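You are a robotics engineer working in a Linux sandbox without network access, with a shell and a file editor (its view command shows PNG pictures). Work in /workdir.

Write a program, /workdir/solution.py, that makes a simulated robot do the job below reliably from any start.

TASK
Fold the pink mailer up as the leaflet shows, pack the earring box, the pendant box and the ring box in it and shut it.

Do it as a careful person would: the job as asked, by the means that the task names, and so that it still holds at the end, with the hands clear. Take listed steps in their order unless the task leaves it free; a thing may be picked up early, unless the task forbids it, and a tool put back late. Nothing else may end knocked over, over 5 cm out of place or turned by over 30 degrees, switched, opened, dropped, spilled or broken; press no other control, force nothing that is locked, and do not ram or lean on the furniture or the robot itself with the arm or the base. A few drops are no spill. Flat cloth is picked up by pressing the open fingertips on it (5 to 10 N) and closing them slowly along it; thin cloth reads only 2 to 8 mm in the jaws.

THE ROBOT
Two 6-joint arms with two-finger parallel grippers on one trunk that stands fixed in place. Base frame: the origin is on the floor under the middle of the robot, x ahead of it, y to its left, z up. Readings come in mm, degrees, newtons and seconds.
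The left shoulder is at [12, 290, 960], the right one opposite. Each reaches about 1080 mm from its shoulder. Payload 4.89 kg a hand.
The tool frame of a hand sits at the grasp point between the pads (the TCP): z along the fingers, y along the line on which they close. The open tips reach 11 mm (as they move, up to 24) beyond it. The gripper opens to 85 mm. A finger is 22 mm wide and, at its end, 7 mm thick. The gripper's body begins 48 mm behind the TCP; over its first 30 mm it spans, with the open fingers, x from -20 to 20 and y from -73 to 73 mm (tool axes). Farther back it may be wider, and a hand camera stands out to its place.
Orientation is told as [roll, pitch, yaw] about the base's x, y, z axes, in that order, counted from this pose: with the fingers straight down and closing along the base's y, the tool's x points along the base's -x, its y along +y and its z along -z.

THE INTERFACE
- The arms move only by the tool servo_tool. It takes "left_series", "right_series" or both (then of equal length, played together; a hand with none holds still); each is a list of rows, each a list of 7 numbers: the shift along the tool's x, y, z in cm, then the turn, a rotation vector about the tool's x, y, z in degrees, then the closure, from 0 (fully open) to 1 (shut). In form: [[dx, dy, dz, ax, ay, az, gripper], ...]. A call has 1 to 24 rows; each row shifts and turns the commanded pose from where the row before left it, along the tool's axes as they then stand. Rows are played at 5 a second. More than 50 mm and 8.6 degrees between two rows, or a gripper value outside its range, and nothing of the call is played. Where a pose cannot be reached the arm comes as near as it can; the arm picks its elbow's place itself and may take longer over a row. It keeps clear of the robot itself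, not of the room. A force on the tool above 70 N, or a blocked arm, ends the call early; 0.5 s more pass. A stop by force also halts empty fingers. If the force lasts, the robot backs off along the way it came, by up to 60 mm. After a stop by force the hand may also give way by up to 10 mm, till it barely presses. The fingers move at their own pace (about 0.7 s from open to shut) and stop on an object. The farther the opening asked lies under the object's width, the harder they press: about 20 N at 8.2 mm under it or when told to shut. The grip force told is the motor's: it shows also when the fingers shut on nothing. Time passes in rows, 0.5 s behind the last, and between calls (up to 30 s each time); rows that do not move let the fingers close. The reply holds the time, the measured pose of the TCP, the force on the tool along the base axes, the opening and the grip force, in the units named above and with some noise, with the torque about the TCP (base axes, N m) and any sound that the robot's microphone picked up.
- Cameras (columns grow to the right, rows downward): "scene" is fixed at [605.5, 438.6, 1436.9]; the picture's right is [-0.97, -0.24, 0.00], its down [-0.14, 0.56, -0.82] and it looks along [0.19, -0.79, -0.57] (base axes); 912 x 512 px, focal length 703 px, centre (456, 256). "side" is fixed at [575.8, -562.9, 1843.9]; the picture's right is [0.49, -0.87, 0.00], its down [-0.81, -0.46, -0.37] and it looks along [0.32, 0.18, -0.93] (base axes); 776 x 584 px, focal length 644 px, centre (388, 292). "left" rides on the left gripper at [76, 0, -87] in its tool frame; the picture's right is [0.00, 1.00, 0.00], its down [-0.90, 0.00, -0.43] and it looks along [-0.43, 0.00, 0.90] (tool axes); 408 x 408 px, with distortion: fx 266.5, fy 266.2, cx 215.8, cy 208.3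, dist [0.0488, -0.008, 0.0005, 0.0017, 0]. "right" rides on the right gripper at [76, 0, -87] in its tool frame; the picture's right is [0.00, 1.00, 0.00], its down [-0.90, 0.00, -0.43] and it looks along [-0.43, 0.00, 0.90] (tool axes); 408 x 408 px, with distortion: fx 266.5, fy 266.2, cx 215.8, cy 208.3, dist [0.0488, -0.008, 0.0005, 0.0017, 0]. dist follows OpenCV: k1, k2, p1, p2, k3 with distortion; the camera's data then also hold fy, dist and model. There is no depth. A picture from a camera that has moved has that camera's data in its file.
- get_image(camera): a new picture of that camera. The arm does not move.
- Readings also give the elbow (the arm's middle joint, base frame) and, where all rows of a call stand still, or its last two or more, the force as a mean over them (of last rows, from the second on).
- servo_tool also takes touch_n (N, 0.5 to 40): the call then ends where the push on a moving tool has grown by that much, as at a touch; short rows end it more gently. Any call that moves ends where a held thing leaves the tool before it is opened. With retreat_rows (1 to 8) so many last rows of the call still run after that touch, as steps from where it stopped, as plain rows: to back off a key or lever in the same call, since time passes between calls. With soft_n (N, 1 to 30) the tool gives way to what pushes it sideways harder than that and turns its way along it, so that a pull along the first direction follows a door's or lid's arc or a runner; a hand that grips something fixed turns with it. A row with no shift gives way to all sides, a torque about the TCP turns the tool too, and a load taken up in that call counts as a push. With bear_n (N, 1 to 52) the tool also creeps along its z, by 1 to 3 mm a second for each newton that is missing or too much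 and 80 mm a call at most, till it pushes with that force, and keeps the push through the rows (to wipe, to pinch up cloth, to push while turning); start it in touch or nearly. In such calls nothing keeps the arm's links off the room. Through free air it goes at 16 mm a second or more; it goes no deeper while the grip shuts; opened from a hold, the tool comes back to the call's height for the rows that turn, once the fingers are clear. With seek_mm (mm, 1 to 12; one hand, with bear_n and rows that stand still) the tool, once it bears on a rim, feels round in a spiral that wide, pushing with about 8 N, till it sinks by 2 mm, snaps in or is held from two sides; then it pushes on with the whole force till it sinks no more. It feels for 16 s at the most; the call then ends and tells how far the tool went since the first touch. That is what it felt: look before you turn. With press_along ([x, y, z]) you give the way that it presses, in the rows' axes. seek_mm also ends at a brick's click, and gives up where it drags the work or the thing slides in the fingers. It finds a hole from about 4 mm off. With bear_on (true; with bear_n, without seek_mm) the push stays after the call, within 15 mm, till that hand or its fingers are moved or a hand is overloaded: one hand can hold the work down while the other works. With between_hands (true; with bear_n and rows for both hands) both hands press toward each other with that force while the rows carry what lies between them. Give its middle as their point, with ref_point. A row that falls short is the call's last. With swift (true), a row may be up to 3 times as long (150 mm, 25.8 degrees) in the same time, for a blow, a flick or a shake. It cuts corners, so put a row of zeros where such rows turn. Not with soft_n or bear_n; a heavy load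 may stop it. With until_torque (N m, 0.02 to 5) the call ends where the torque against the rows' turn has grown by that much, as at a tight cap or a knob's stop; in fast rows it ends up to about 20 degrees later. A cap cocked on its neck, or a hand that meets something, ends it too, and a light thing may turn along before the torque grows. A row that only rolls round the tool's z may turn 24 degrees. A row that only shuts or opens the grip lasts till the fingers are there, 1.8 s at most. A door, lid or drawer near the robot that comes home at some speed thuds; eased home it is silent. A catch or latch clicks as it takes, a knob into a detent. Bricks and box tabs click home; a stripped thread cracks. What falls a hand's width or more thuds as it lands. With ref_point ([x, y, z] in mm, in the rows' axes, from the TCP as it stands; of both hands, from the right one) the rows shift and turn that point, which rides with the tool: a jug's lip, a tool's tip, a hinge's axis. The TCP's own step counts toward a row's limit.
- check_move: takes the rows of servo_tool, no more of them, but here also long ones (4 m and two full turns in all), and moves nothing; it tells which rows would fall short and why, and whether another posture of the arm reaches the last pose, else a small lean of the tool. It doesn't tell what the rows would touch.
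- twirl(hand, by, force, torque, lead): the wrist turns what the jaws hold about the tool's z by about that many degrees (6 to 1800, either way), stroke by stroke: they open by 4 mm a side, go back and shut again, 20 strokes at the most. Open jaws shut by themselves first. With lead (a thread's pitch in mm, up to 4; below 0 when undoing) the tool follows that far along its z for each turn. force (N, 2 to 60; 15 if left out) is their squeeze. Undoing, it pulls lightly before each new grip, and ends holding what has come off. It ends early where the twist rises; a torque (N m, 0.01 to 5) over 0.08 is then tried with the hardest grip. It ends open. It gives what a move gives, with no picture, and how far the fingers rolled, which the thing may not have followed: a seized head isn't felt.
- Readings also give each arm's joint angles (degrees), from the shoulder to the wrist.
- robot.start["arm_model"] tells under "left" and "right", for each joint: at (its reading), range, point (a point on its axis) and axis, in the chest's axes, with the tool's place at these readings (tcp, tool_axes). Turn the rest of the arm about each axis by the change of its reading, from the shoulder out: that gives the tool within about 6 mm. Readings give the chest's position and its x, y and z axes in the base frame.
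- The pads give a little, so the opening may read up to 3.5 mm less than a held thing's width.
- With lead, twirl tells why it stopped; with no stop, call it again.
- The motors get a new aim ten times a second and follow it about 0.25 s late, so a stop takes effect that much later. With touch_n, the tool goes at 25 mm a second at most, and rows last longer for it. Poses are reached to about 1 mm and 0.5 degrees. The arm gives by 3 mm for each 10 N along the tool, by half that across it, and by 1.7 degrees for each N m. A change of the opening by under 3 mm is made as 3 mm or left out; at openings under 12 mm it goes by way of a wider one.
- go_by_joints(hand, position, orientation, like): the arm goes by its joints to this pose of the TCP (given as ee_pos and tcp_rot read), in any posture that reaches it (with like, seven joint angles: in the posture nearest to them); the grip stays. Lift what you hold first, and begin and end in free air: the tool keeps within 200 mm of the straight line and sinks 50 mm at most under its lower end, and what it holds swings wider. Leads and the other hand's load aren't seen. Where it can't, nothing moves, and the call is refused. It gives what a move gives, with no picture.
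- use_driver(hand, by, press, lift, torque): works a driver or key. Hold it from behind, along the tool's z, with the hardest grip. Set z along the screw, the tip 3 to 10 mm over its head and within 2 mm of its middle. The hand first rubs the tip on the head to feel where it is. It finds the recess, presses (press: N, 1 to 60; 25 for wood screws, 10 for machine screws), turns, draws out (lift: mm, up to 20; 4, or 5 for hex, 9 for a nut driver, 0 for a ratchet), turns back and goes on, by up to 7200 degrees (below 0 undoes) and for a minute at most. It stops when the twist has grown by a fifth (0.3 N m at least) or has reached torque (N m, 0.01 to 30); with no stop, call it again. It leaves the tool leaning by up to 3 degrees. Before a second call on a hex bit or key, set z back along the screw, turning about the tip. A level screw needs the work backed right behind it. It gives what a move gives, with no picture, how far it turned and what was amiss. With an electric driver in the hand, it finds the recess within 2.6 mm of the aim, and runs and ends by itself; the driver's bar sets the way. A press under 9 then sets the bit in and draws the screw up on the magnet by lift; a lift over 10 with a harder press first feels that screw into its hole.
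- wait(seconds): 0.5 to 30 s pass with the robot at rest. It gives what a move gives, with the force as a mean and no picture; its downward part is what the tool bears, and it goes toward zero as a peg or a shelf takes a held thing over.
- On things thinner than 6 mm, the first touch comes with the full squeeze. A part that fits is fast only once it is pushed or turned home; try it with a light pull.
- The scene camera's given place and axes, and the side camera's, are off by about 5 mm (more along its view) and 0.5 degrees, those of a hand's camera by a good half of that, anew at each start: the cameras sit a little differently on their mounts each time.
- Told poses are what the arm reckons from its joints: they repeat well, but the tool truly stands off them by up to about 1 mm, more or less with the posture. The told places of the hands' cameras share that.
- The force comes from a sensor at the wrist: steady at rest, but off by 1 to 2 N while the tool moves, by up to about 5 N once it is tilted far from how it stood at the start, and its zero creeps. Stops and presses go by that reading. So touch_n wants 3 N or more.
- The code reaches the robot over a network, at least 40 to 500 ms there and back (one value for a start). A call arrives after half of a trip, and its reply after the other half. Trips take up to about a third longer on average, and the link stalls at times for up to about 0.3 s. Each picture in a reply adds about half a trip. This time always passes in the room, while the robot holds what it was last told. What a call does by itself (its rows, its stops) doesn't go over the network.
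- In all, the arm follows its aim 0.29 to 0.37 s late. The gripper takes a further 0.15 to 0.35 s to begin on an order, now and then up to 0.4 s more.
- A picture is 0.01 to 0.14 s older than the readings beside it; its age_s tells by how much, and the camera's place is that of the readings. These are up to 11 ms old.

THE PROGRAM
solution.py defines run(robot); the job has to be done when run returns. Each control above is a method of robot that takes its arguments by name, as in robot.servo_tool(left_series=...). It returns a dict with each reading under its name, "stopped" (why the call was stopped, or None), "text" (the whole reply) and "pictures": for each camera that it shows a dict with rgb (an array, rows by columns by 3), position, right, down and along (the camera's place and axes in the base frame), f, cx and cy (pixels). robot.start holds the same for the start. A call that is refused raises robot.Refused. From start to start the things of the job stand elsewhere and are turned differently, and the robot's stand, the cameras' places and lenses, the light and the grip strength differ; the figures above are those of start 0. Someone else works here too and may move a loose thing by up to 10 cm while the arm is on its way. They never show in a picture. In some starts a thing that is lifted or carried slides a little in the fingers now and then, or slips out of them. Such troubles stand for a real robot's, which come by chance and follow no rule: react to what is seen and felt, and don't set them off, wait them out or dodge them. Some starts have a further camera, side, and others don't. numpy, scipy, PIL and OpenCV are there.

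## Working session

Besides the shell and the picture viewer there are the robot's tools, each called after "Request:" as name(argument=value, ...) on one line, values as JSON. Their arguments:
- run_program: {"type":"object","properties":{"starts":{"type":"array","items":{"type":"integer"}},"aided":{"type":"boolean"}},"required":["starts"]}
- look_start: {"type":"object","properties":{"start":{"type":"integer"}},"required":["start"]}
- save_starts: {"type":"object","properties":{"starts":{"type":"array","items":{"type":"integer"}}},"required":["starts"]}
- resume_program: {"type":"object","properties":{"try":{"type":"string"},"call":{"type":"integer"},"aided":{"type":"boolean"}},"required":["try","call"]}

Start 0 reads:
t: 0.0
left_ee_pos: [552.2, 96.9, 997.7]
left_tcp_rot: [0.0, 0.0, 0.0]
left_contact_force: [0.0, 0.0, 0.0]
left_torque: [0.0, 0.0, 0.0]
left_opening: 85.1
left_grip_force: 0.0
left_joint angles: [20.1, 14.2, 0.0, 95.5, 109.7, 90.0, 20.2]
left_elbow: [156.0, 378.0, 1371.9]
right_ee_pos: [539.4, -395.8, 1005.8]
right_tcp_rot: [-0.1, 0.1, 0.1]
right_contact_force: [0.0, 0.0, 0.0]
right_torque: [0.0, 0.0, 0.0]
right_opening: 85.1
right_grip_force: 0.0
right_joint angles: [-13.3, -0.8, 0.0, 111.2, 110.4, 90.1, -13.3]
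right_elbow: [55.9, -412.1, 1384.9]
chest position: [0.1, -0.1, 960.0]
chest axes: [[1.0, 0.0, 0.0], [0.0, 1.0, 0.0], [0.0, 0.0, 1.0]]
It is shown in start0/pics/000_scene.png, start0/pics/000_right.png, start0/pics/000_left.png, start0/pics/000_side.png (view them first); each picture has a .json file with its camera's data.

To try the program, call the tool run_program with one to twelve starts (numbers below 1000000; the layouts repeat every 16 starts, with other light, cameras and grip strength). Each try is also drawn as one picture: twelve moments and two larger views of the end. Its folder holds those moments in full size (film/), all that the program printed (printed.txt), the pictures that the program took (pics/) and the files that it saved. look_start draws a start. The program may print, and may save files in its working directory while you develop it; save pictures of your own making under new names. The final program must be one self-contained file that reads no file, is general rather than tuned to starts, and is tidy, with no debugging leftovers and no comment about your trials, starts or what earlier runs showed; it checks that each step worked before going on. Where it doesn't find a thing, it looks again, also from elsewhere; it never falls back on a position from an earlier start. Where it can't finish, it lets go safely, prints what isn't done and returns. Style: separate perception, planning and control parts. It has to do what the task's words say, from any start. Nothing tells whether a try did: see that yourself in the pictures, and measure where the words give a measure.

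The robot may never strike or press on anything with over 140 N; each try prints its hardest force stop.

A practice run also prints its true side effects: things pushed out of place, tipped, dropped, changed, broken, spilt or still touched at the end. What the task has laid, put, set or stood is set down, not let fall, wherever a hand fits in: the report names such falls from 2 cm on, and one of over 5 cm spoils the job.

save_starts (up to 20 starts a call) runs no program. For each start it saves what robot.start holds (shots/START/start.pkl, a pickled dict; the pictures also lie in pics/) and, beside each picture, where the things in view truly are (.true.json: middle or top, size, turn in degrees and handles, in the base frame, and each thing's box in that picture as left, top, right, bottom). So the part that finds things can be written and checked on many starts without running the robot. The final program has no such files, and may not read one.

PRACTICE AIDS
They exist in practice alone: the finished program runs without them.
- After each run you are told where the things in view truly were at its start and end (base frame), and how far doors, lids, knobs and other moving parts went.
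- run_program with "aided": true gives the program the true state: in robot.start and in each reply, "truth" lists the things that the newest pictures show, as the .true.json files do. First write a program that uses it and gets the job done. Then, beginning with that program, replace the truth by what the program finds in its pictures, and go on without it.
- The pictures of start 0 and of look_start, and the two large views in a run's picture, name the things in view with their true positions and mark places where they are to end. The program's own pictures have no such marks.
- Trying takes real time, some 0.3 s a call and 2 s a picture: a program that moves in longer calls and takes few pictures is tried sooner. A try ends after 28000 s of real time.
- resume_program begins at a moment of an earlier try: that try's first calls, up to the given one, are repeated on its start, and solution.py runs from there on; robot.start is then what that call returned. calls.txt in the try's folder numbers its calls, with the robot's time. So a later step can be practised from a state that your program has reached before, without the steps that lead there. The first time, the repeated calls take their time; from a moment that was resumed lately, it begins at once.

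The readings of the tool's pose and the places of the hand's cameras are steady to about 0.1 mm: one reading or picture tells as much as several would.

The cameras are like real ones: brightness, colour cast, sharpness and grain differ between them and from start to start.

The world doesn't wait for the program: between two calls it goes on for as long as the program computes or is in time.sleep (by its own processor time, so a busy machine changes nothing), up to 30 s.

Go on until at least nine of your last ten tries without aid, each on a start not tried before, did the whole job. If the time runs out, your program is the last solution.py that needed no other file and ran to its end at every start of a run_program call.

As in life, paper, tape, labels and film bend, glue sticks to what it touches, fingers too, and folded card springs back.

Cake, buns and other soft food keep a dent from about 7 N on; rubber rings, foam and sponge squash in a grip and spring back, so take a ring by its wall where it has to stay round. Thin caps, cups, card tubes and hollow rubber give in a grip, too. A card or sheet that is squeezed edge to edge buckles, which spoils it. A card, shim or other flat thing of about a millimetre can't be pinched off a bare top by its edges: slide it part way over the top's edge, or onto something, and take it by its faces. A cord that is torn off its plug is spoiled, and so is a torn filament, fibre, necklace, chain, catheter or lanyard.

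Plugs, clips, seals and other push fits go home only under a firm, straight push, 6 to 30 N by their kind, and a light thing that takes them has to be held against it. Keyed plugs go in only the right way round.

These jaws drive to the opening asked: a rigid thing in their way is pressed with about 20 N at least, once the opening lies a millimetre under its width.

```bash
cd /workdir; ls -laR . | head -60; for f in start0/pics/*.json; do echo $f; cat $f; echo; done; nproc; free -g; python3 -c "import cv2, scipy, numpy; print(cv2.__version__, scipy.__version__, numpy.__version__)"; pip list 2>/dev/null
```

```text
.:
total 16
drwxr-xr-x  4 agent agent 4096 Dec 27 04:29 .
drwxr-xr-x 22 root  root  4096 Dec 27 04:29 ..
drwxr-xr-x  2 agent agent 4096 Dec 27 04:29 pics
drwxr-xr-x  3 agent agent 4096 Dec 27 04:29 start0

./pics:
total 8
drwxr-xr-x 2 agent agent 4096 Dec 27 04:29 .
drwxr-xr-x 4 agent agent 4096 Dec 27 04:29 ..

./start0:
total 12
drwxr-xr-x 3 agent agent 4096 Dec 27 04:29 .
drwxr-xr-x 4 agent agent 4096 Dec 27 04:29 ..
drwxr-xr-x 2 agent agent 4096 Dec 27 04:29 pics

./start0/pics:
total 1852
drwxr-xr-x 2 agent agent   4096 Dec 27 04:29 .
drwxr-xr-x 3 agent agent   4096 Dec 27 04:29 ..
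-rw-r--r-- 1 agent agent    269 Jan  1  1970 000_left.json
-rw-r--r-- 1 agent agent 225331 Jan  1  1970 000_left.png
-rw-r--r-- 1 agent agent    272 Jan  1  1970 000_right.json
-rw-r--r-- 1 agent agent 228796 Jan  1  1970 000_right.png
-rw-r--r-- 1 agent agent    196 Jan  1  1970 000_scene.json
-rw-r--r-- 1 agent agent 692067 Jan  1  1970 000_scene.png
-rw-r--r-- 1 agent agent    195 Jan  1  1970 000_side.json
-rw-r--r-- 1 agent agent 717611 Jan  1  1970 000_side.png
start0/pics/000_left.json
{"position": [475.5, 96.0, 1083.6], "right": [-0.0003, 1.0, 0.0001], "down": [0.9023, 0.0003, 0.4311], "along": [0.4311, 0.0002, -0.9023], "f": 266.5, "cx": 215.8, "cy": 208.3, "fy": 266.2, "dist": [0.0488, -0.008, 0.0005, 0.0017, 0], "model": "radial", "age_s": 0.097}
start0/pics/000_right.json
{"position": [463.1, -395.7, 1093.0], "right": [-0.0008, 1.0, -0.0016], "down": [0.9027, 0.0014, 0.4304], "along": [0.4304, -0.001, -0.9026], "f": 266.5, "cx": 215.8, "cy": 208.3, "fy": 266.2, "dist": [0.0488, -0.008, 0.0005, 0.0017, 0], "model": "radial", "age_s": 0.097}
start0/pics/000_scene.json
{"position": [605.5, 438.6, 1436.9], "right": [-0.9714, -0.2376, 0.0], "down": [-0.1366, 0.5585, -0.8182], "along": [0.1944, -0.7947, -0.575], "f": 703.4, "cx": 456.0, "cy": 256.0, "age_s": 0.078}
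start0/pics/000_side.json
{"position": [575.8, -562.9, 1843.9], "right": [0.4949, -0.869, 0.0], "down": [-0.809, -0.4607, -0.3652], "along": [0.3173, 0.1807, -0.9309], "f": 643.9, "cx": 388.0, "cy": 292.0, "age_s": 0.106}
2
               total        used        free      shared  buff/cache   available
Mem:               3           0           3           0           0           3
Swap:              0           0           0
4.12.0 1.16.1 2.3.5
```

View /workdir/start0/pics/000_scene.png

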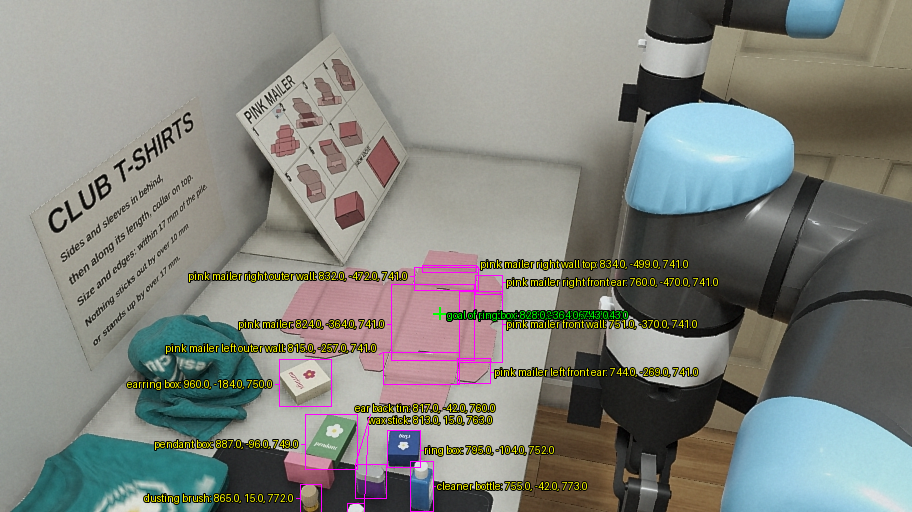

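View /workdir/start0/pics/000_side.png

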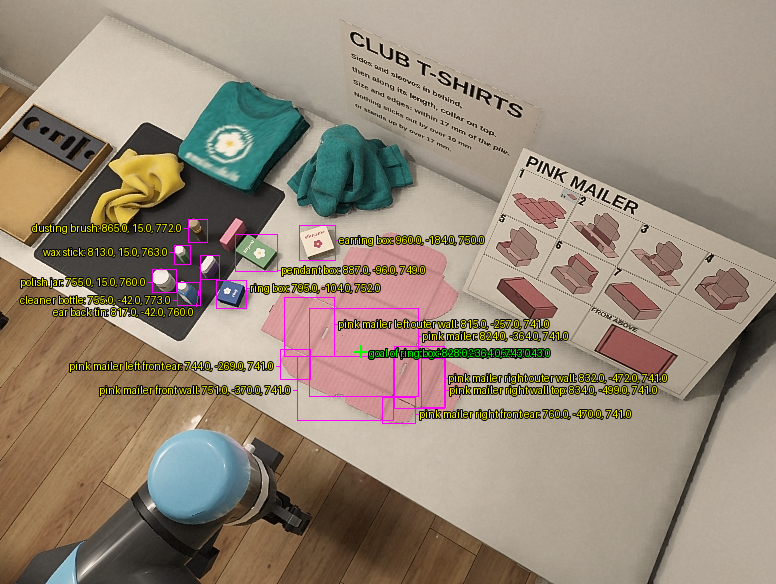

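View /workdir/start0/pics/000_left.png

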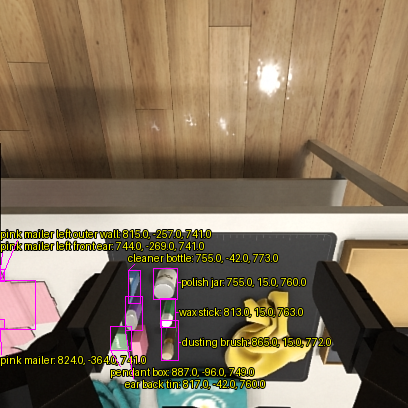

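View /workdir/start0/pics/000_right.png

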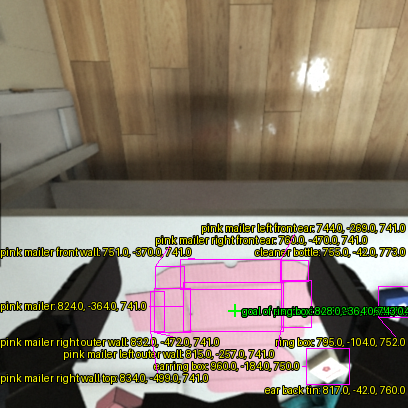

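Request:
save_starts(starts=[0,1,2,3,4,5,6,7,8,9,10,11,12,13,14,15])

```text
shots/0: start.pkl, pics/000_scene.true.json, pics/000_right.true.json, pics/000_left.true.json, pics/000_side.true.json
shots/1: start.pkl, pics/000_scene.true.json, pics/000_right.true.json, pics/000_left.true.json, pics/000_side.true.json
shots/2: start.pkl, pics/000_scene.true.json, pics/000_right.true.json, pics/000_left.true.json, pics/000_side.true.json
shots/3: start.pkl, pics/000_scene.true.json, pics/000_right.true.json, pics/000_left.true.json, pics/000_side.true.json
shots/4: start.pkl, pics/000_scene.true.json, pics/000_right.true.json, pics/000_left.true.json, pics/000_side.true.json
shots/5: start.pkl, pics/000_scene.true.json, pics/000_right.true.json, pics/000_left.true.json, pics/000_side.true.json
shots/6: start.pkl, pics/000_scene.true.json, pics/000_right.true.json, pics/000_left.true.json, pics/000_side.true.json
shots/7: start.pkl, pics/000_scene.true.json, pics/000_right.true.json, pics/000_left.true.json, pics/000_side.true.json
shots/8: start.pkl, pics/000_scene.true.json, pics/000_right.true.json, pics/000_left.true.json, pics/000_side.true.json
shots/9: start.pkl, pics/000_scene.true.json, pics/000_right.true.json, pics/000_left.true.json, pics/000_side.true.json
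shots/10: start.pkl, pics/000_scene.true.json, pics/000_right.true.json, pics/000_left.true.json, pics/000_side.true.json
shots/11: start.pkl, pics/000_scene.true.json, pics/000_right.true.json, pics/000_left.true.json, pics/000_side.true.json
shots/12: start.pkl, pics/000_scene.true.json, pics/000_right.true.json, pics/000_left.true.json, pics/000_side.true.json
shots/13: start.pkl, pics/000_scene.true.json, pics/000_right.true.json, pics/000_left.true.json, pics/000_side.true.json
shots/14: start.pkl, pics/000_scene.true.json, pics/000_right.true.json, pics/000_left.true.json, pics/000_side.true.json
shots/15: start.pkl, pics/000_scene.true.json, pics/000_right.true.json, pics/000_left.true.json, pics/000_side.true.json
```

```bash
cd /workdir; ls shots/0 shots/0/pics; cat shots/0/pics/000_side.true.json; echo; python3 -c "
import pickle
d=pickle.load(open('shots/0/start.pkl','rb'))
for k,v in d.items():
    if k=='pictures':
        for c,p in v.items(): print(c,{a:(b if a!='rgb' else b.shape) for a,b in p.items()})
    else: print(k,v)
"
```

```text
shots/0:
pics
start.pkl

shots/0/pics:
000_left.json
000_left.png
000_left.true.json
000_right.json
000_right.png
000_right.true.json
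000_scene.json
000_scene.png
000_scene.true.json
000_side.json
000_side.png
000_side.true.json
{"time_s": 0.0, "things": [{"name": "pink mailer", "centre": [824.0, -364.0, 741.0], "size": [166.0, 98.0, 3.0], "yaw": -86.0, "tilt": 0, "foot_top_z": [740.0, 743.0], "box": [309, 308, 418, 396]}, {"name": "earring box", "centre": [960.0, -184.0, 750.0], "size": [52.0, 52.0, 20.0], "yaw": 140.0, "tilt": 0, "foot_top_z": [740.0, 760.0], "box": [299, 225, 335, 260]}, {"name": "pink mailer inside", "top": [828.0, -364.0, 743.0], "size": [122.0, 71.0], "yaw": -86.0}, {"name": "pendant box", "centre": [887.0, -96.0, 749.0], "size": [40.0, 66.0, 18.0], "yaw": 177.0, "tilt": 0, "foot_top_z": [740.0, 758.0], "box": [235, 234, 277, 271]}, {"name": "ring box", "centre": [795.0, -104.0, 752.0], "size": [38.0, 38.0, 24.0], "yaw": 12.0, "tilt": 0, "foot_top_z": [740.0, 764.0], "box": [216, 280, 246, 308]}, {"name": "polish jar", "centre": [755.0, 15.0, 760.0], "size": [31.0, 31.0, 40.0], "yaw": -90.0, "tilt": 0, "foot_top_z": [740.0, 780.0], "box": [152, 269, 176, 292]}, {"name": "cleaner bottle", "centre": [755.0, -42.0, 773.0], "size": [22.0, 22.0, 66.0], "yaw": -90.0, "tilt": 0, "foot_top_z": [740.0, 806.0], "box": [177, 282, 200, 305]}, {"name": "pink mailer front wall", "centre": [751.0, -370.0, 741.0], "moves": "turns", "axis": [-0.08, 1.0, 0.0], "pivot": [775.0, -368.0, 741.0], "now": 0.0, "shut_open": [90.0, 0.0], "box": [297, 356, 393, 420]}, {"name": "pink mailer right front ear", "centre": [760.0, -470.0, 741.0], "handles": [[765.0, -486.0, 741.0]], "moves": "turns", "axis": [-1.0, -0.08, 0.0], "pivot": [756.0, -450.0, 741.0], "now": -0.0, "shut_open": [90.0, 0.0], "box": [382, 397, 415, 423]}, {"name": "pink mailer left front ear", "centre": [744.0, -269.0, 741.0], "handles": [[747.0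, -253.0, 741.0]], "moves": "turns", "axis": [1.0, 0.08, 0.0], "pivot": [744.0, -290.0, 741.0], "now": -0.0, "shut_open": [90.0, 0.0], "box": [280, 349, 310, 379]}, {"name": "wax stick", "centre": [813.0, 15.0, 763.0], "size": [18.0, 16.0, 46.0], "yaw": -90.0, "tilt": 0, "foot_top_z": [740.0, 786.0], "box": [174, 245, 190, 264]}, {"name": "ear back tin", "centre": [817.0, -42.0, 760.0], "size": [15.0, 35.0, 40.0], "yaw": -90.0, "tilt": 0, "foot_top_z": [740.0, 780.0], "box": [200, 255, 219, 279]}, {"name": "dusting brush", "centre": [865.0, 15.0, 772.0], "size": [20.0, 20.0, 64.0], "yaw": -90.0, "tilt": 0, "foot_top_z": [740.0, 804.0], "box": [188, 219, 207, 242]}, {"name": "pink mailer right outer wall", "centre": [832.0, -472.0, 741.0], "moves": "turns", "axis": [-1.0, -0.08, 0.0], "pivot": [830.0, -447.0, 741.0], "now": -0.0, "shut_open": [90.0, 0.0], "box": [394, 346, 444, 408]}, {"name": "pink mailer left outer wall", "centre": [815.0, -257.0, 741.0], "moves": "turns", "axis": [1.0, 0.08, 0.0], "pivot": [817.0, -281.0, 741.0], "now": -0.0, "shut_open": [90.0, 0.0], "box": [284, 297, 334, 356]}, {"name": "pink mailer right wall top", "centre": [834.0, -499.0, 741.0], "moves": "turns", "axis": [-1.0, -0.08, 0.0], "pivot": [834.0, -495.0, 741.0], "now": -0.0, "shut_open": [90.0, 0.0], "box": [421, 358, 445, 407]}]}
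stopped None
text t: 0.0
left_ee_pos: [552.2, 96.9, 997.7]
left_tcp_rot: [0.0, 0.0, 0.0]
left_contact_force: [0.0, 0.0, 0.0]
left_torque: [0.0, 0.0, 0.0]
left_opening: 85.1
left_grip_force: 0.0
left_joint angles: [20.1, 14.2, 0.0, 95.5, 109.7, 90.0, 20.2]
left_elbow: [156.0, 378.0, 1371.9]
right_ee_pos: [539.4, -395.8, 1005.8]
right_tcp_rot: [-0.1, 0.1, 0.1]
right_contact_force: [0.0, 0.0, 0.0]
right_torque: [0.0, 0.0, 0.0]
right_opening: 85.1
right_grip_force: 0.0
right_joint angles: [-13.3, -0.8, 0.0, 111.2, 110.4, 90.1, -13.3]
right_elbow: [55.9, -412.1, 1384.9]
chest position: [0.1, -0.1, 960.0]
chest axes: [[1.0, 0.0, 0.0], [0.0, 1.0, 0.0], [0.0, 0.0, 1.0]]
t 0.0
left_ee_pos [552.2, 96.9, 997.7]
left_tcp_rot [0.0, 0.0, 0.0]
left_contact_force [0.0, 0.0, 0.0]
left_torque [0.0, 0.0, 0.0]
left_opening 85.1
left_grip_force 0.0
left_joint angles [20.1, 14.2, 0.0, 95.5, 109.7, 90.0, 20.2]
left_elbow [156.0, 378.0, 1371.9]
right_ee_pos [539.4, -395.8, 1005.8]
right_tcp_rot [-0.1, 0.1, 0.1]
right_contact_force [0.0, 0.0, 0.0]
right_torque [0.0, 0.0, 0.0]
right_opening 85.1
right_grip_force 0.0
right_joint angles [-13.3, -0.8, 0.0, 111.2, 110.4, 90.1, -13.3]
right_elbow [55.9, -412.1, 1384.9]
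chest position [0.1, -0.1, 960.0]
chest axes [[1.0, 0.0, 0.0], [0.0, 1.0, 0.0], [0.0, 0.0, 1.0]]
scene {'position': array([ 605.5,  438.6, 1436.9]), 'right': array([-0.9714, -0.2376,  0.    ]), 'down': array([-0.1366,  0.5585, -0.8182]), 'along': array([ 0.1944, -0.7947, -0.575 ]), 'f': 703.4, 'cx': 456.0, 'cy': 256.0, 'age_s': 0.078, 'rgb': (512, 912, 3)}
right {'position': array([ 463.1, -395.7, 1093. ]), 'right': array([-8.0e-04,  1.0e+00, -1.6e-03]), 'down': array([0.9027, 0.0014, 0.4304]), 'along': array([ 0.4304, -0.001 , -0.9026]), 'f': 266.5, 'cx': 215.8, 'cy': 208.3, 'fy': 266.2, 'dist': array([ 0.0488, -0.008 ,  0.0005,  0.0017,  0.    ]), 'model': 'radial', 'age_s': 0.097, 'rgb': (408, 408, 3)}
left {'position': array([ 475.5,   96. , 1083.6]), 'right': array([-3.e-04,  1.e+00,  1.e-04]), 'down': array([9.023e-01, 3.000e-04, 4.311e-01]), 'along': array([ 4.311e-01,  2.000e-04, -9.023e-01]), 'f': 266.5, 'cx': 215.8, 'cy': 208.3, 'fy': 266.2, 'dist': array([ 0.0488, -0.008 ,  0.0005,  0.0017,  0.    ]), 'model': 'radial', 'age_s': 0.097, 'rgb': (408, 408, 3)}
side {'position': array([ 575.8, -562.9, 1843.9]), 'right': array([ 0.4949, -0.869 ,  0.    ]), 'down': array([-0.809 , -0.4607, -0.3652]), 'along': array([ 0.3173,  0.1807, -0.9309]), 'f': 643.9, 'cx': 388.0, 'cy': 292.0, 'age_s': 0.106, 'rgb': (584, 776, 3)}
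arm_model {'left': {'at': [20.13, 14.21, 0.0, 95.49, 109.66, 90.0, 20.17], 'range': [[-170.0, 170.0], [-95.0, 112.0], [0.0, 0.0], [2.0, 164.0], [-66.0, 273.0], [-170.0, 170.0], [-175.0, 175.0]], 'point': [[60.0, 420.0, 0.0], [12.5, 290.4, 0.0], [12.5, 290.4, 0.0], [155.6, 377.5, 412.0], [502.1, 250.5, 279.9], [458.4, 131.3, 279.9], [552.2, 96.9, 179.8]], 'axis': [[0.0, 0.0, -1.0], [0.3441, 0.9389, 0.0], [0.0, 0.0, 0.0], [0.3441, 0.9389, 0.0], [-0.3441, -0.9389, 0.0], [0.9389, -0.3441, -0.0007], [0.0007, -0.0002, 1.0]], 'slides': [False, False, False, False, False, False, False], 'tcp': [552.1, 96.9, 37.7], 'tool_axes': [[-1.0, -0.0006, 0.0007], [-0.0006, 1.0, 0.0002], [-0.0007, 0.0002, -1.0]]}, 'right': {'at': [-13.26, -0.79, 0.0, 111.24, 110.4, 90.11, -13.31], 'range': [[-170.0, 170.0], [-95.0, 112.0], [0.0, 0.0], [2.0, 164.0], [-66.0, 273.0], [-170.0, 170.0], [-175.0, 175.0]], 'point': [[60.0, -420.0, 0.0], [91.7, -285.7, 0.0], [91.7, -285.7, 0.0], [55.9, -411.9, 425.0], [413.4, -496.1, 287.9], [442.6, -372.5, 287.9], [539.7, -395.6, 187.8]], 'axis': [[0.0, 0.0, 1.0], [0.2294, 0.9733, 0.0], [0.0, 0.0, 0.0], [0.2294, 0.9733, 0.0], [-0.2294, -0.9733, 0.0], [-0.9733, 0.2294, 0.001], [-0.0014, -0.0016, -1.0]], 'slides': [False, False, False, False, False, False, False], 'tcp': [539.5, -395.8, 45.8], 'tool_axes': [[-1.0, -0.0009, 0.0014], [-0.0009, 1.0, -0.0016], [-0.0014, -0.0016, -1.0]]}}
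```

```bash
cd /workdir; cat > dump.py <<'E'
import json,glob,pickle,sys
for s in range(16):
    d=pickle.load(open(f'shots/{s}/start.pkl','rb'))
    print('== start',s,list(d['pictures']),d['left_ee_pos'],d['right_ee_pos'],d['chest position'], 'scene',d['pictures']['scene']['position'])
    th={}
    for f in glob.glob(f'shots/{s}/pics/*.true.json'):
        for t in json.load(open(f))['things']: th[t['name']]=t
    for n,t in th.items():
        if 'moves' in t: continue
        print('   ',n,t.get('centre',t.get('top')),t.get('size'),t.get('yaw'))
E
python3 dump.py
```

```text
== start 0 ['scene', 'right', 'left', 'side'] [552.2, 96.9, 997.7] [539.4, -395.8, 1005.8] [0.1, -0.1, 960.0] scene [ 605.5  438.6 1436.9]
    pink mailer [824.0, -364.0, 741.0] [166.0, 98.0, 3.0] -86.0
    earring box [960.0, -184.0, 750.0] [52.0, 52.0, 20.0] 140.0
    pink mailer inside [828.0, -364.0, 743.0] [122.0, 71.0] -86.0
    pendant box [887.0, -96.0, 749.0] [40.0, 66.0, 18.0] 177.0
    ring box [795.0, -104.0, 752.0] [38.0, 38.0, 24.0] 12.0
    polish jar [755.0, 15.0, 760.0] [31.0, 31.0, 40.0] -90.0
    cleaner bottle [755.0, -42.0, 773.0] [22.0, 22.0, 66.0] -90.0
    wax stick [813.0, 15.0, 763.0] [18.0, 16.0, 46.0] -90.0
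    ear back tin [817.0, -42.0, 760.0] [15.0, 35.0, 40.0] -90.0
    dusting brush [865.0, 15.0, 772.0] [20.0, 20.0, 64.0] -90.0
== start 1 ['scene', 'right', 'left', 'side'] [633.8, 106.4, 1042.3] [475.0, -394.6, 1063.7] [0.0, -0.1, 960.1] scene [ 449.8  171.7 1672.9]
    pink mailer [758.0, -342.0, 741.0] [166.0, 98.0, 3.0] -85.0
    earring box [636.0, -87.0, 750.0] [52.0, 52.0, 20.0] 158.0
    pink mailer inside [762.0, -341.0, 743.0] [122.0, 71.0] -85.0
    pendant box [651.0, -187.0, 749.0] [40.0, 66.0, 18.0] 51.0
    ring box [899.0, -168.0, 752.0] [38.0, 38.0, 24.0] 45.0
    polish jar [705.0, 15.0, 760.0] [31.0, 31.0, 40.0] -90.0
    cleaner bottle [705.0, -42.0, 773.0] [22.0, 22.0, 66.0] -90.0
    wax stick [763.0, 15.0, 763.0] [18.0, 16.0, 46.0] -90.0
    dusting brush [815.0, 15.0, 772.0] [20.0, 20.0, 64.0] -90.0
    ear back tin [767.0, -42.0, 760.0] [15.0, 35.0, 40.0] -90.0
    yellow cloth [831.0, 178.0, 756.0] None None
    buffing block [843.0, -42.0, 758.0] [16.0, 54.0, 36.0] -90.0
== start 2 ['scene', 'right', 'left', 'side'] [556.7, 62.9, 1048.5] [499.6, -542.1, 1027.4] [0.1, 0.1, 960.0] scene [ 270.4  228.3 1989.9]
    pink mailer [711.0, -406.0, 741.0] [166.0, 98.0, 3.0] -86.0
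    earring box [715.0, -109.0, 750.0] [52.0, 52.0, 20.0] 173.0
    pink mailer inside [715.0, -406.0, 743.0] [122.0, 71.0] -86.0
    pendant box [783.0, -200.0, 749.0] [40.0, 66.0, 18.0] -167.0
    ring box [917.0, -98.0, 752.0] [38.0, 38.0, 24.0] 54.0
    polish jar [705.0, 15.0, 760.0] [31.0, 31.0, 40.0] -90.0
    cleaner bottle [705.0, -42.0, 773.0] [22.0, 22.0, 66.0] -90.0
    wax stick [763.0, 15.0, 763.0] [18.0, 16.0, 46.0] -90.0
    ear back tin [767.0, -42.0, 760.0] [15.0, 35.0, 40.0] -90.0
    dusting brush [815.0, 15.0, 772.0] [20.0, 20.0, 64.0] -90.0
== start 3 ['scene', 'right', 'left', 'side'] [560.8, -15.1, 1024.2] [593.8, -459.1, 1079.6] [-0.1, -0.1, 960.0] scene [ 605.5  624.5 1613.9]
    pink mailer [835.0, -423.0, 741.0] [166.0, 98.0, 3.0] -65.0
    earring box [717.0, -172.0, 750.0] [52.0, 52.0, 20.0] 71.0
    pink mailer inside [839.0, -421.0, 743.0] [122.0, 71.0] -65.0
    pendant box [936.0, -184.0, 749.0] [40.0, 66.0, 18.0] 172.0
    ring box [854.0, -213.0, 752.0] [38.0, 38.0, 24.0] 134.0
    polish jar [755.0, -35.0, 760.0] [31.0, 31.0, 40.0] -90.0
    cleaner bottle [755.0, -92.0, 773.0] [22.0, 22.0, 66.0] -90.0
    wax stick [813.0, -35.0, 763.0] [18.0, 16.0, 46.0] -90.0
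    ear back tin [817.0, -92.0, 760.0] [15.0, 35.0, 40.0] -90.0
    dusting brush [865.0, -35.0, 772.0] [20.0, 20.0, 64.0] -90.0
== start 4 ['scene', 'right', 'left', 'side'] [559.2, -28.1, 1073.0] [420.0, -512.0, 1015.9] [0.1, 0.0, 959.8] scene [ 249.3  -22.6 1639.2]
    pink mailer [773.0, -451.0, 741.0] [166.0, 98.0, 3.0] -76.0
    earring box [722.0, -195.0, 750.0] [52.0, 52.0, 20.0] 131.0
    pink mailer inside [776.0, -450.0, 743.0] [122.0, 71.0] -76.0
    pendant box [881.0, -188.0, 749.0] [40.0, 66.0, 18.0] 50.0
    ring box [887.0, -279.0, 752.0] [38.0, 38.0, 24.0] -158.0
    cleaner bottle [705.0, -92.0, 773.0] [22.0, 22.0, 66.0] -90.0
    polish jar [705.0, -35.0, 760.0] [31.0, 31.0, 40.0] -90.0
    wax stick [763.0, -35.0, 763.0] [18.0, 16.0, 46.0] -90.0
    ear back tin [767.0, -92.0, 760.0] [15.0, 35.0, 40.0] -90.0
    dusting brush [815.0, -35.0, 772.0] [20.0, 20.0, 64.0] -90.0
    buffing block [843.0, -92.0, 758.0] [16.0, 54.0, 36.0] -90.0
    yellow cloth [831.0, 128.0, 756.0] None None
== start 5 ['scene', 'right', 'left', 'side'] [603.2, -39.3, 1005.9] [445.5, -451.7, 1010.6] [0.1, -0.2, 960.1] scene [ 816.2  269.  1461.7]
    pink mailer [727.0, -462.0, 741.0] [166.0, 98.0, 3.0] -44.0
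    earring box [926.0, -197.0, 750.0] [52.0, 52.0, 20.0] 85.0
    pink mailer inside [729.0, -459.0, 743.0] [122.0, 71.0] -44.0
    pendant box [826.0, -88.0, 749.0] [40.0, 66.0, 18.0] -93.0
    ring box [796.0, -208.0, 752.0] [38.0, 38.0, 24.0] -172.0
    cleaner bottle [705.0, -42.0, 773.0] [22.0, 22.0, 66.0] -90.0
    polish jar [705.0, 15.0, 760.0] [31.0, 31.0, 40.0] -90.0
    ear back tin [767.0, -42.0, 760.0] [15.0, 35.0, 40.0] -90.0
    wax stick [763.0, 15.0, 763.0] [18.0, 16.0, 46.0] -90.0
    dusting brush [815.0, 15.0, 772.0] [20.0, 20.0, 64.0] -90.0
    buffing block [843.0, -42.0, 758.0] [16.0, 54.0, 36.0] -90.0
== start 6 ['scene', 'right', 'left', 'side'] [552.7, 93.2, 1086.9] [448.6, -476.7, 1081.2] [-0.1, -0.2, 960.1] scene [ 273.9   91.2 1690.5]
    pink mailer [774.0, -379.0, 741.0] [166.0, 98.0, 3.0] 44.0
    earring box [732.0, -103.0, 750.0] [52.0, 52.0, 20.0] 159.0
    pink mailer inside [772.0, -377.0, 743.0] [122.0, 71.0] 44.0
    pendant box [810.0, -152.0, 749.0] [40.0, 66.0, 18.0] 11.0
    ring box [965.0, -228.0, 752.0] [38.0, 38.0, 24.0] -118.0
    polish jar [705.0, 15.0, 760.0] [31.0, 31.0, 40.0] -90.0
    cleaner bottle [705.0, -42.0, 773.0] [22.0, 22.0, 66.0] -90.0
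    wax stick [763.0, 15.0, 763.0] [18.0, 16.0, 46.0] -90.0
    ear back tin [767.0, -42.0, 760.0] [15.0, 35.0, 40.0] -90.0
    dusting brush [815.0, 15.0, 772.0] [20.0, 20.0, 64.0] -90.0
    yellow cloth [831.0, 178.0, 756.0] None None
== start 7 ['scene', 'right', 'left', 'side'] [554.2, 84.1, 1049.2] [641.3, -467.2, 1024.0] [0.0, 0.2, 959.9] scene [ 343.9  104.9 1680.6]
    pink mailer [828.0, -386.0, 741.0] [166.0, 98.0, 3.0] -177.0
    earring box [735.0, -179.0, 750.0] [52.0, 52.0, 20.0] -172.0
    pink mailer inside [828.0, -390.0, 743.0] [122.0, 71.0] -177.0
    pendant box [852.0, -209.0, 749.0] [40.0, 66.0, 18.0] -119.0
    ring box [939.0, -151.0, 752.0] [38.0, 38.0, 24.0] -13.0
    polish jar [755.0, -35.0, 760.0] [31.0, 31.0, 40.0] -90.0
== start 8 ['scene', 'right', 'left', 'side'] [552.6, 91.4, 982.0] [456.7, -440.0, 991.6] [-0.1, 0.0, 960.1] scene [ 391.3   63.3 1701.9]
    pink mailer [792.0, -363.0, 741.0] [166.0, 98.0, 3.0] -82.0
    earring box [796.0, -102.0, 750.0] [52.0, 52.0, 20.0] -94.0
    pink mailer inside [796.0, -363.0, 743.0] [122.0, 71.0] -82.0
    pendant box [707.0, -109.0, 749.0] [40.0, 66.0, 18.0] 142.0
    ring box [884.0, -113.0, 752.0] [38.0, 38.0, 24.0] -23.0
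    polish jar [705.0, 15.0, 760.0] [31.0, 31.0, 40.0] -90.0
    cleaner bottle [705.0, -42.0, 773.0] [22.0, 22.0, 66.0] -90.0
    wax stick [763.0, 15.0, 763.0] [18.0, 16.0, 46.0] -90.0
    ear back tin [767.0, -42.0, 760.0] [15.0, 35.0, 40.0] -90.0
    dusting brush [815.0, 15.0, 772.0] [20.0, 20.0, 64.0] -90.0
    yellow cloth [831.0, 178.0, 756.0] None None
    buffing block [843.0, -42.0, 758.0] [16.0, 54.0, 36.0] -90.0
== start 9 ['scene', 'right', 'left', 'side'] [558.8, 42.6, 1058.7] [487.3, -437.2, 977.4] [0.1, -0.2, 960.0] scene [ 206.1  138.8 1574.6]
    pink mailer [815.0, -434.0, 741.0] [166.0, 98.0, 3.0] 24.0
    earring box [657.0, -176.0, 750.0] [52.0, 52.0, 20.0] 178.0
    pink mailer inside [814.0, -431.0, 743.0] [122.0, 71.0] 24.0
    pendant box [774.0, -144.0, 749.0] [40.0, 66.0, 18.0] 0.0
    ring box [918.0, -210.0, 752.0] [38.0, 38.0, 24.0] 170.0
    polish jar [705.0, 15.0, 760.0] [31.0, 31.0, 40.0] -90.0
    cleaner bottle [705.0, -42.0, 773.0] [22.0, 22.0, 66.0] -90.0
    wax stick [763.0, 15.0, 763.0] [18.0, 16.0, 46.0] -90.0
    ear back tin [767.0, -42.0, 760.0] [15.0, 35.0, 40.0] -90.0
== start 10 ['scene', 'right', 'left', 'side'] [558.9, 45.1, 1038.6] [531.3, -478.3, 1061.0] [-0.0, -0.0, 960.0] scene [ 297.5  133.3 1552.6]
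    pink mailer [824.0, -372.0, 741.0] [166.0, 98.0, 3.0] -81.0
    earring box [682.0, -153.0, 750.0] [52.0, 52.0, 20.0] -24.0
    pink mailer inside [828.0, -371.0, 743.0] [122.0, 71.0] -81.0
    pendant box [790.0, -98.0, 749.0] [40.0, 66.0, 18.0] 107.0
    ring box [917.0, -176.0, 752.0] [38.0, 38.0, 24.0] -19.0
    polish jar [705.0, 15.0, 760.0] [31.0, 31.0, 40.0] -90.0
    cleaner bottle [705.0, -42.0, 773.0] [22.0, 22.0, 66.0] -90.0
    wax stick [763.0, 15.0, 763.0] [18.0, 16.0, 46.0] -90.0
    ear back tin [767.0, -42.0, 760.0] [15.0, 35.0, 40.0] -90.0
    dusting brush [815.0, 15.0, 772.0] [20.0, 20.0, 64.0] -90.0
    buffing block [843.0, -42.0, 758.0] [16.0, 54.0, 36.0] -90.0
    yellow cloth [831.0, 178.0, 756.0] None None
== start 11 ['scene', 'right', 'left', 'side'] [560.2, -23.8, 1017.4] [416.7, -583.0, 1043.0] [-0.1, -0.1, 960.0] scene [ 981.9  254.4 1501.6]
    pink mailer [766.0, -498.0, 741.0] [166.0, 98.0, 3.0] -97.0
    earring box [728.0, -214.0, 750.0] [52.0, 52.0, 20.0] -16.0
    pink mailer inside [770.0, -498.0, 743.0] [122.0, 71.0] -97.0
    pendant box [920.0, -274.0, 749.0] [40.0, 66.0, 18.0] -124.0
    ring box [683.0, -298.0, 752.0] [38.0, 38.0, 24.0] -28.0
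    polish jar [755.0, -85.0, 760.0] [31.0, 31.0, 40.0] -90.0
    cleaner bottle [755.0, -142.0, 773.0] [22.0, 22.0, 66.0] -90.0
    wax stick [813.0, -85.0, 763.0] [18.0, 16.0, 46.0] -90.0
    ear back tin [817.0, -142.0, 760.0] [15.0, 35.0, 40.0] -90.0
    dusting brush [865.0, -85.0, 772.0] [20.0, 20.0, 64.0] -90.0
    yellow cloth [881.0, 78.0, 756.0] None None
    buffing block [893.0, -142.0, 758.0] [16.0, 54.0, 36.0] -90.0
== start 12 ['scene', 'right', 'left', 'side'] [595.0, 108.9, 1056.1] [561.1, -545.8, 1062.0] [-0.0, 0.0, 959.9] scene [ 451.2  193.7 1685.5]
    pink mailer [877.0, -329.0, 741.0] [166.0, 98.0, 3.0] 166.0
    earring box [714.0, -191.0, 750.0] [52.0, 52.0, 20.0] 22.0
    pink mailer inside [876.0, -333.0, 743.0] [122.0, 71.0] 166.0
    pendant box [818.0, -124.0, 749.0] [40.0, 66.0, 18.0] -25.0
    ring box [949.0, -179.0, 752.0] [38.0, 38.0, 24.0] 178.0
    polish jar [755.0, 15.0, 760.0] [31.0, 31.0, 40.0] -90.0
    cleaner bottle [755.0, -42.0, 773.0] [22.0, 22.0, 66.0] -90.0
    wax stick [813.0, 15.0, 763.0] [18.0, 16.0, 46.0] -90.0
    ear back tin [817.0, -42.0, 760.0] [15.0, 35.0, 40.0] -90.0
    dusting brush [865.0, 15.0, 772.0] [20.0, 20.0, 64.0] -90.0
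    yellow cloth [881.0, 178.0, 756.0] None None
== start 13 ['scene', 'right', 'left', 'side'] [560.1, 24.0, 1077.3] [511.3, -522.4, 1027.3] [0.1, 0.1, 959.9] scene [1002.4  347.1 1418.9]
    pink mailer [819.0, -430.0, 741.0] [166.0, 98.0, 3.0] 169.0
    earring box [720.0, -255.0, 750.0] [52.0, 52.0, 20.0] -18.0
    pink mailer inside [818.0, -434.0, 743.0] [122.0, 71.0] 169.0
    pendant box [832.0, -173.0, 749.0] [40.0, 66.0, 18.0] 124.0
    ring box [869.0, -259.0, 752.0] [38.0, 38.0, 24.0] 164.0
    polish jar [705.0, -35.0, 760.0] [31.0, 31.0, 40.0] -90.0
    cleaner bottle [705.0, -92.0, 773.0] [22.0, 22.0, 66.0] -90.0
    wax stick [763.0, -35.0, 763.0] [18.0, 16.0, 46.0] -90.0
    ear back tin [767.0, -92.0, 760.0] [15.0, 35.0, 40.0] -90.0
    dusting brush [815.0, -35.0, 772.0] [20.0, 20.0, 64.0] -90.0
== start 14 ['scene', 'right', 'left', 'side'] [560.5, -2.2, 1080.5] [421.5, -470.0, 986.6] [0.0, -0.0, 959.9] scene [ 822.1  307.6 1505.3]
    pink mailer [774.0, -475.0, 741.0] [166.0, 98.0, 3.0] -58.0
    earring box [727.0, -208.0, 750.0] [52.0, 52.0, 20.0] 83.0
    pink mailer inside [778.0, -473.0, 743.0] [122.0, 71.0] -58.0
    pendant box [806.0, -156.0, 749.0] [40.0, 66.0, 18.0] -95.0
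    ring box [944.0, -263.0, 752.0] [38.0, 38.0, 24.0] 167.0
    polish jar [705.0, -35.0, 760.0] [31.0, 31.0, 40.0] -90.0
    cleaner bottle [705.0, -92.0, 773.0] [22.0, 22.0, 66.0] -90.0
    wax stick [763.0, -35.0, 763.0] [18.0, 16.0, 46.0] -90.0
    ear back tin [767.0, -92.0, 760.0] [15.0, 35.0, 40.0] -90.0
    dusting brush [815.0, -35.0, 772.0] [20.0, 20.0, 64.0] -90.0
    buffing block [843.0, -92.0, 758.0] [16.0, 54.0, 36.0] -90.0
== start 15 ['scene', 'right', 'left', 'side'] [560.0, -27.3, 1002.1] [372.8, -464.2, 1016.5] [-0.1, -0.1, 960.2] scene [ 374.9   61.2 1635.9]
    pink mailer [822.0, -468.0, 741.0] [166.0, 98.0, 3.0] -78.0
    earring box [765.0, -229.0, 750.0] [52.0, 52.0, 20.0] 81.0
    pink mailer inside [826.0, -468.0, 743.0] [122.0, 71.0] -78.0
    pendant box [652.0, -259.0, 749.0] [40.0, 66.0, 18.0] 36.0
    ring box [845.0, -223.0, 752.0] [38.0, 38.0, 24.0] -31.0
    polish jar [705.0, -85.0, 760.0] [31.0, 31.0, 40.0] -90.0
    cleaner bottle [705.0, -142.0, 773.0] [22.0, 22.0, 66.0] -90.0
    wax stick [763.0, -85.0, 763.0] [18.0, 16.0, 46.0] -90.0
    ear back tin [767.0, -142.0, 760.0] [15.0, 35.0, 40.0] -90.0
    dusting brush [815.0, -85.0, 772.0] [20.0, 20.0, 64.0] -90.0
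    yellow cloth [831.0, 78.0, 756.0] None None
    buffing block [843.0, -142.0, 758.0] [16.0, 54.0, 36.0] -90.0
```

```bash
cd /workdir; python3 -c "
from PIL import Image
import os
for k in range(2):
    W=Image.new('RGB',(912*2,512*4))
    for i in range(8):
        im=Image.open(f'shots/{k*8+i}/pics/000_scene.png'); W.paste(im,((i%2)*912,(i//2)*512))
    W.save(f'pics/scenes{k}.png')
"
```

```text
(no output)
```

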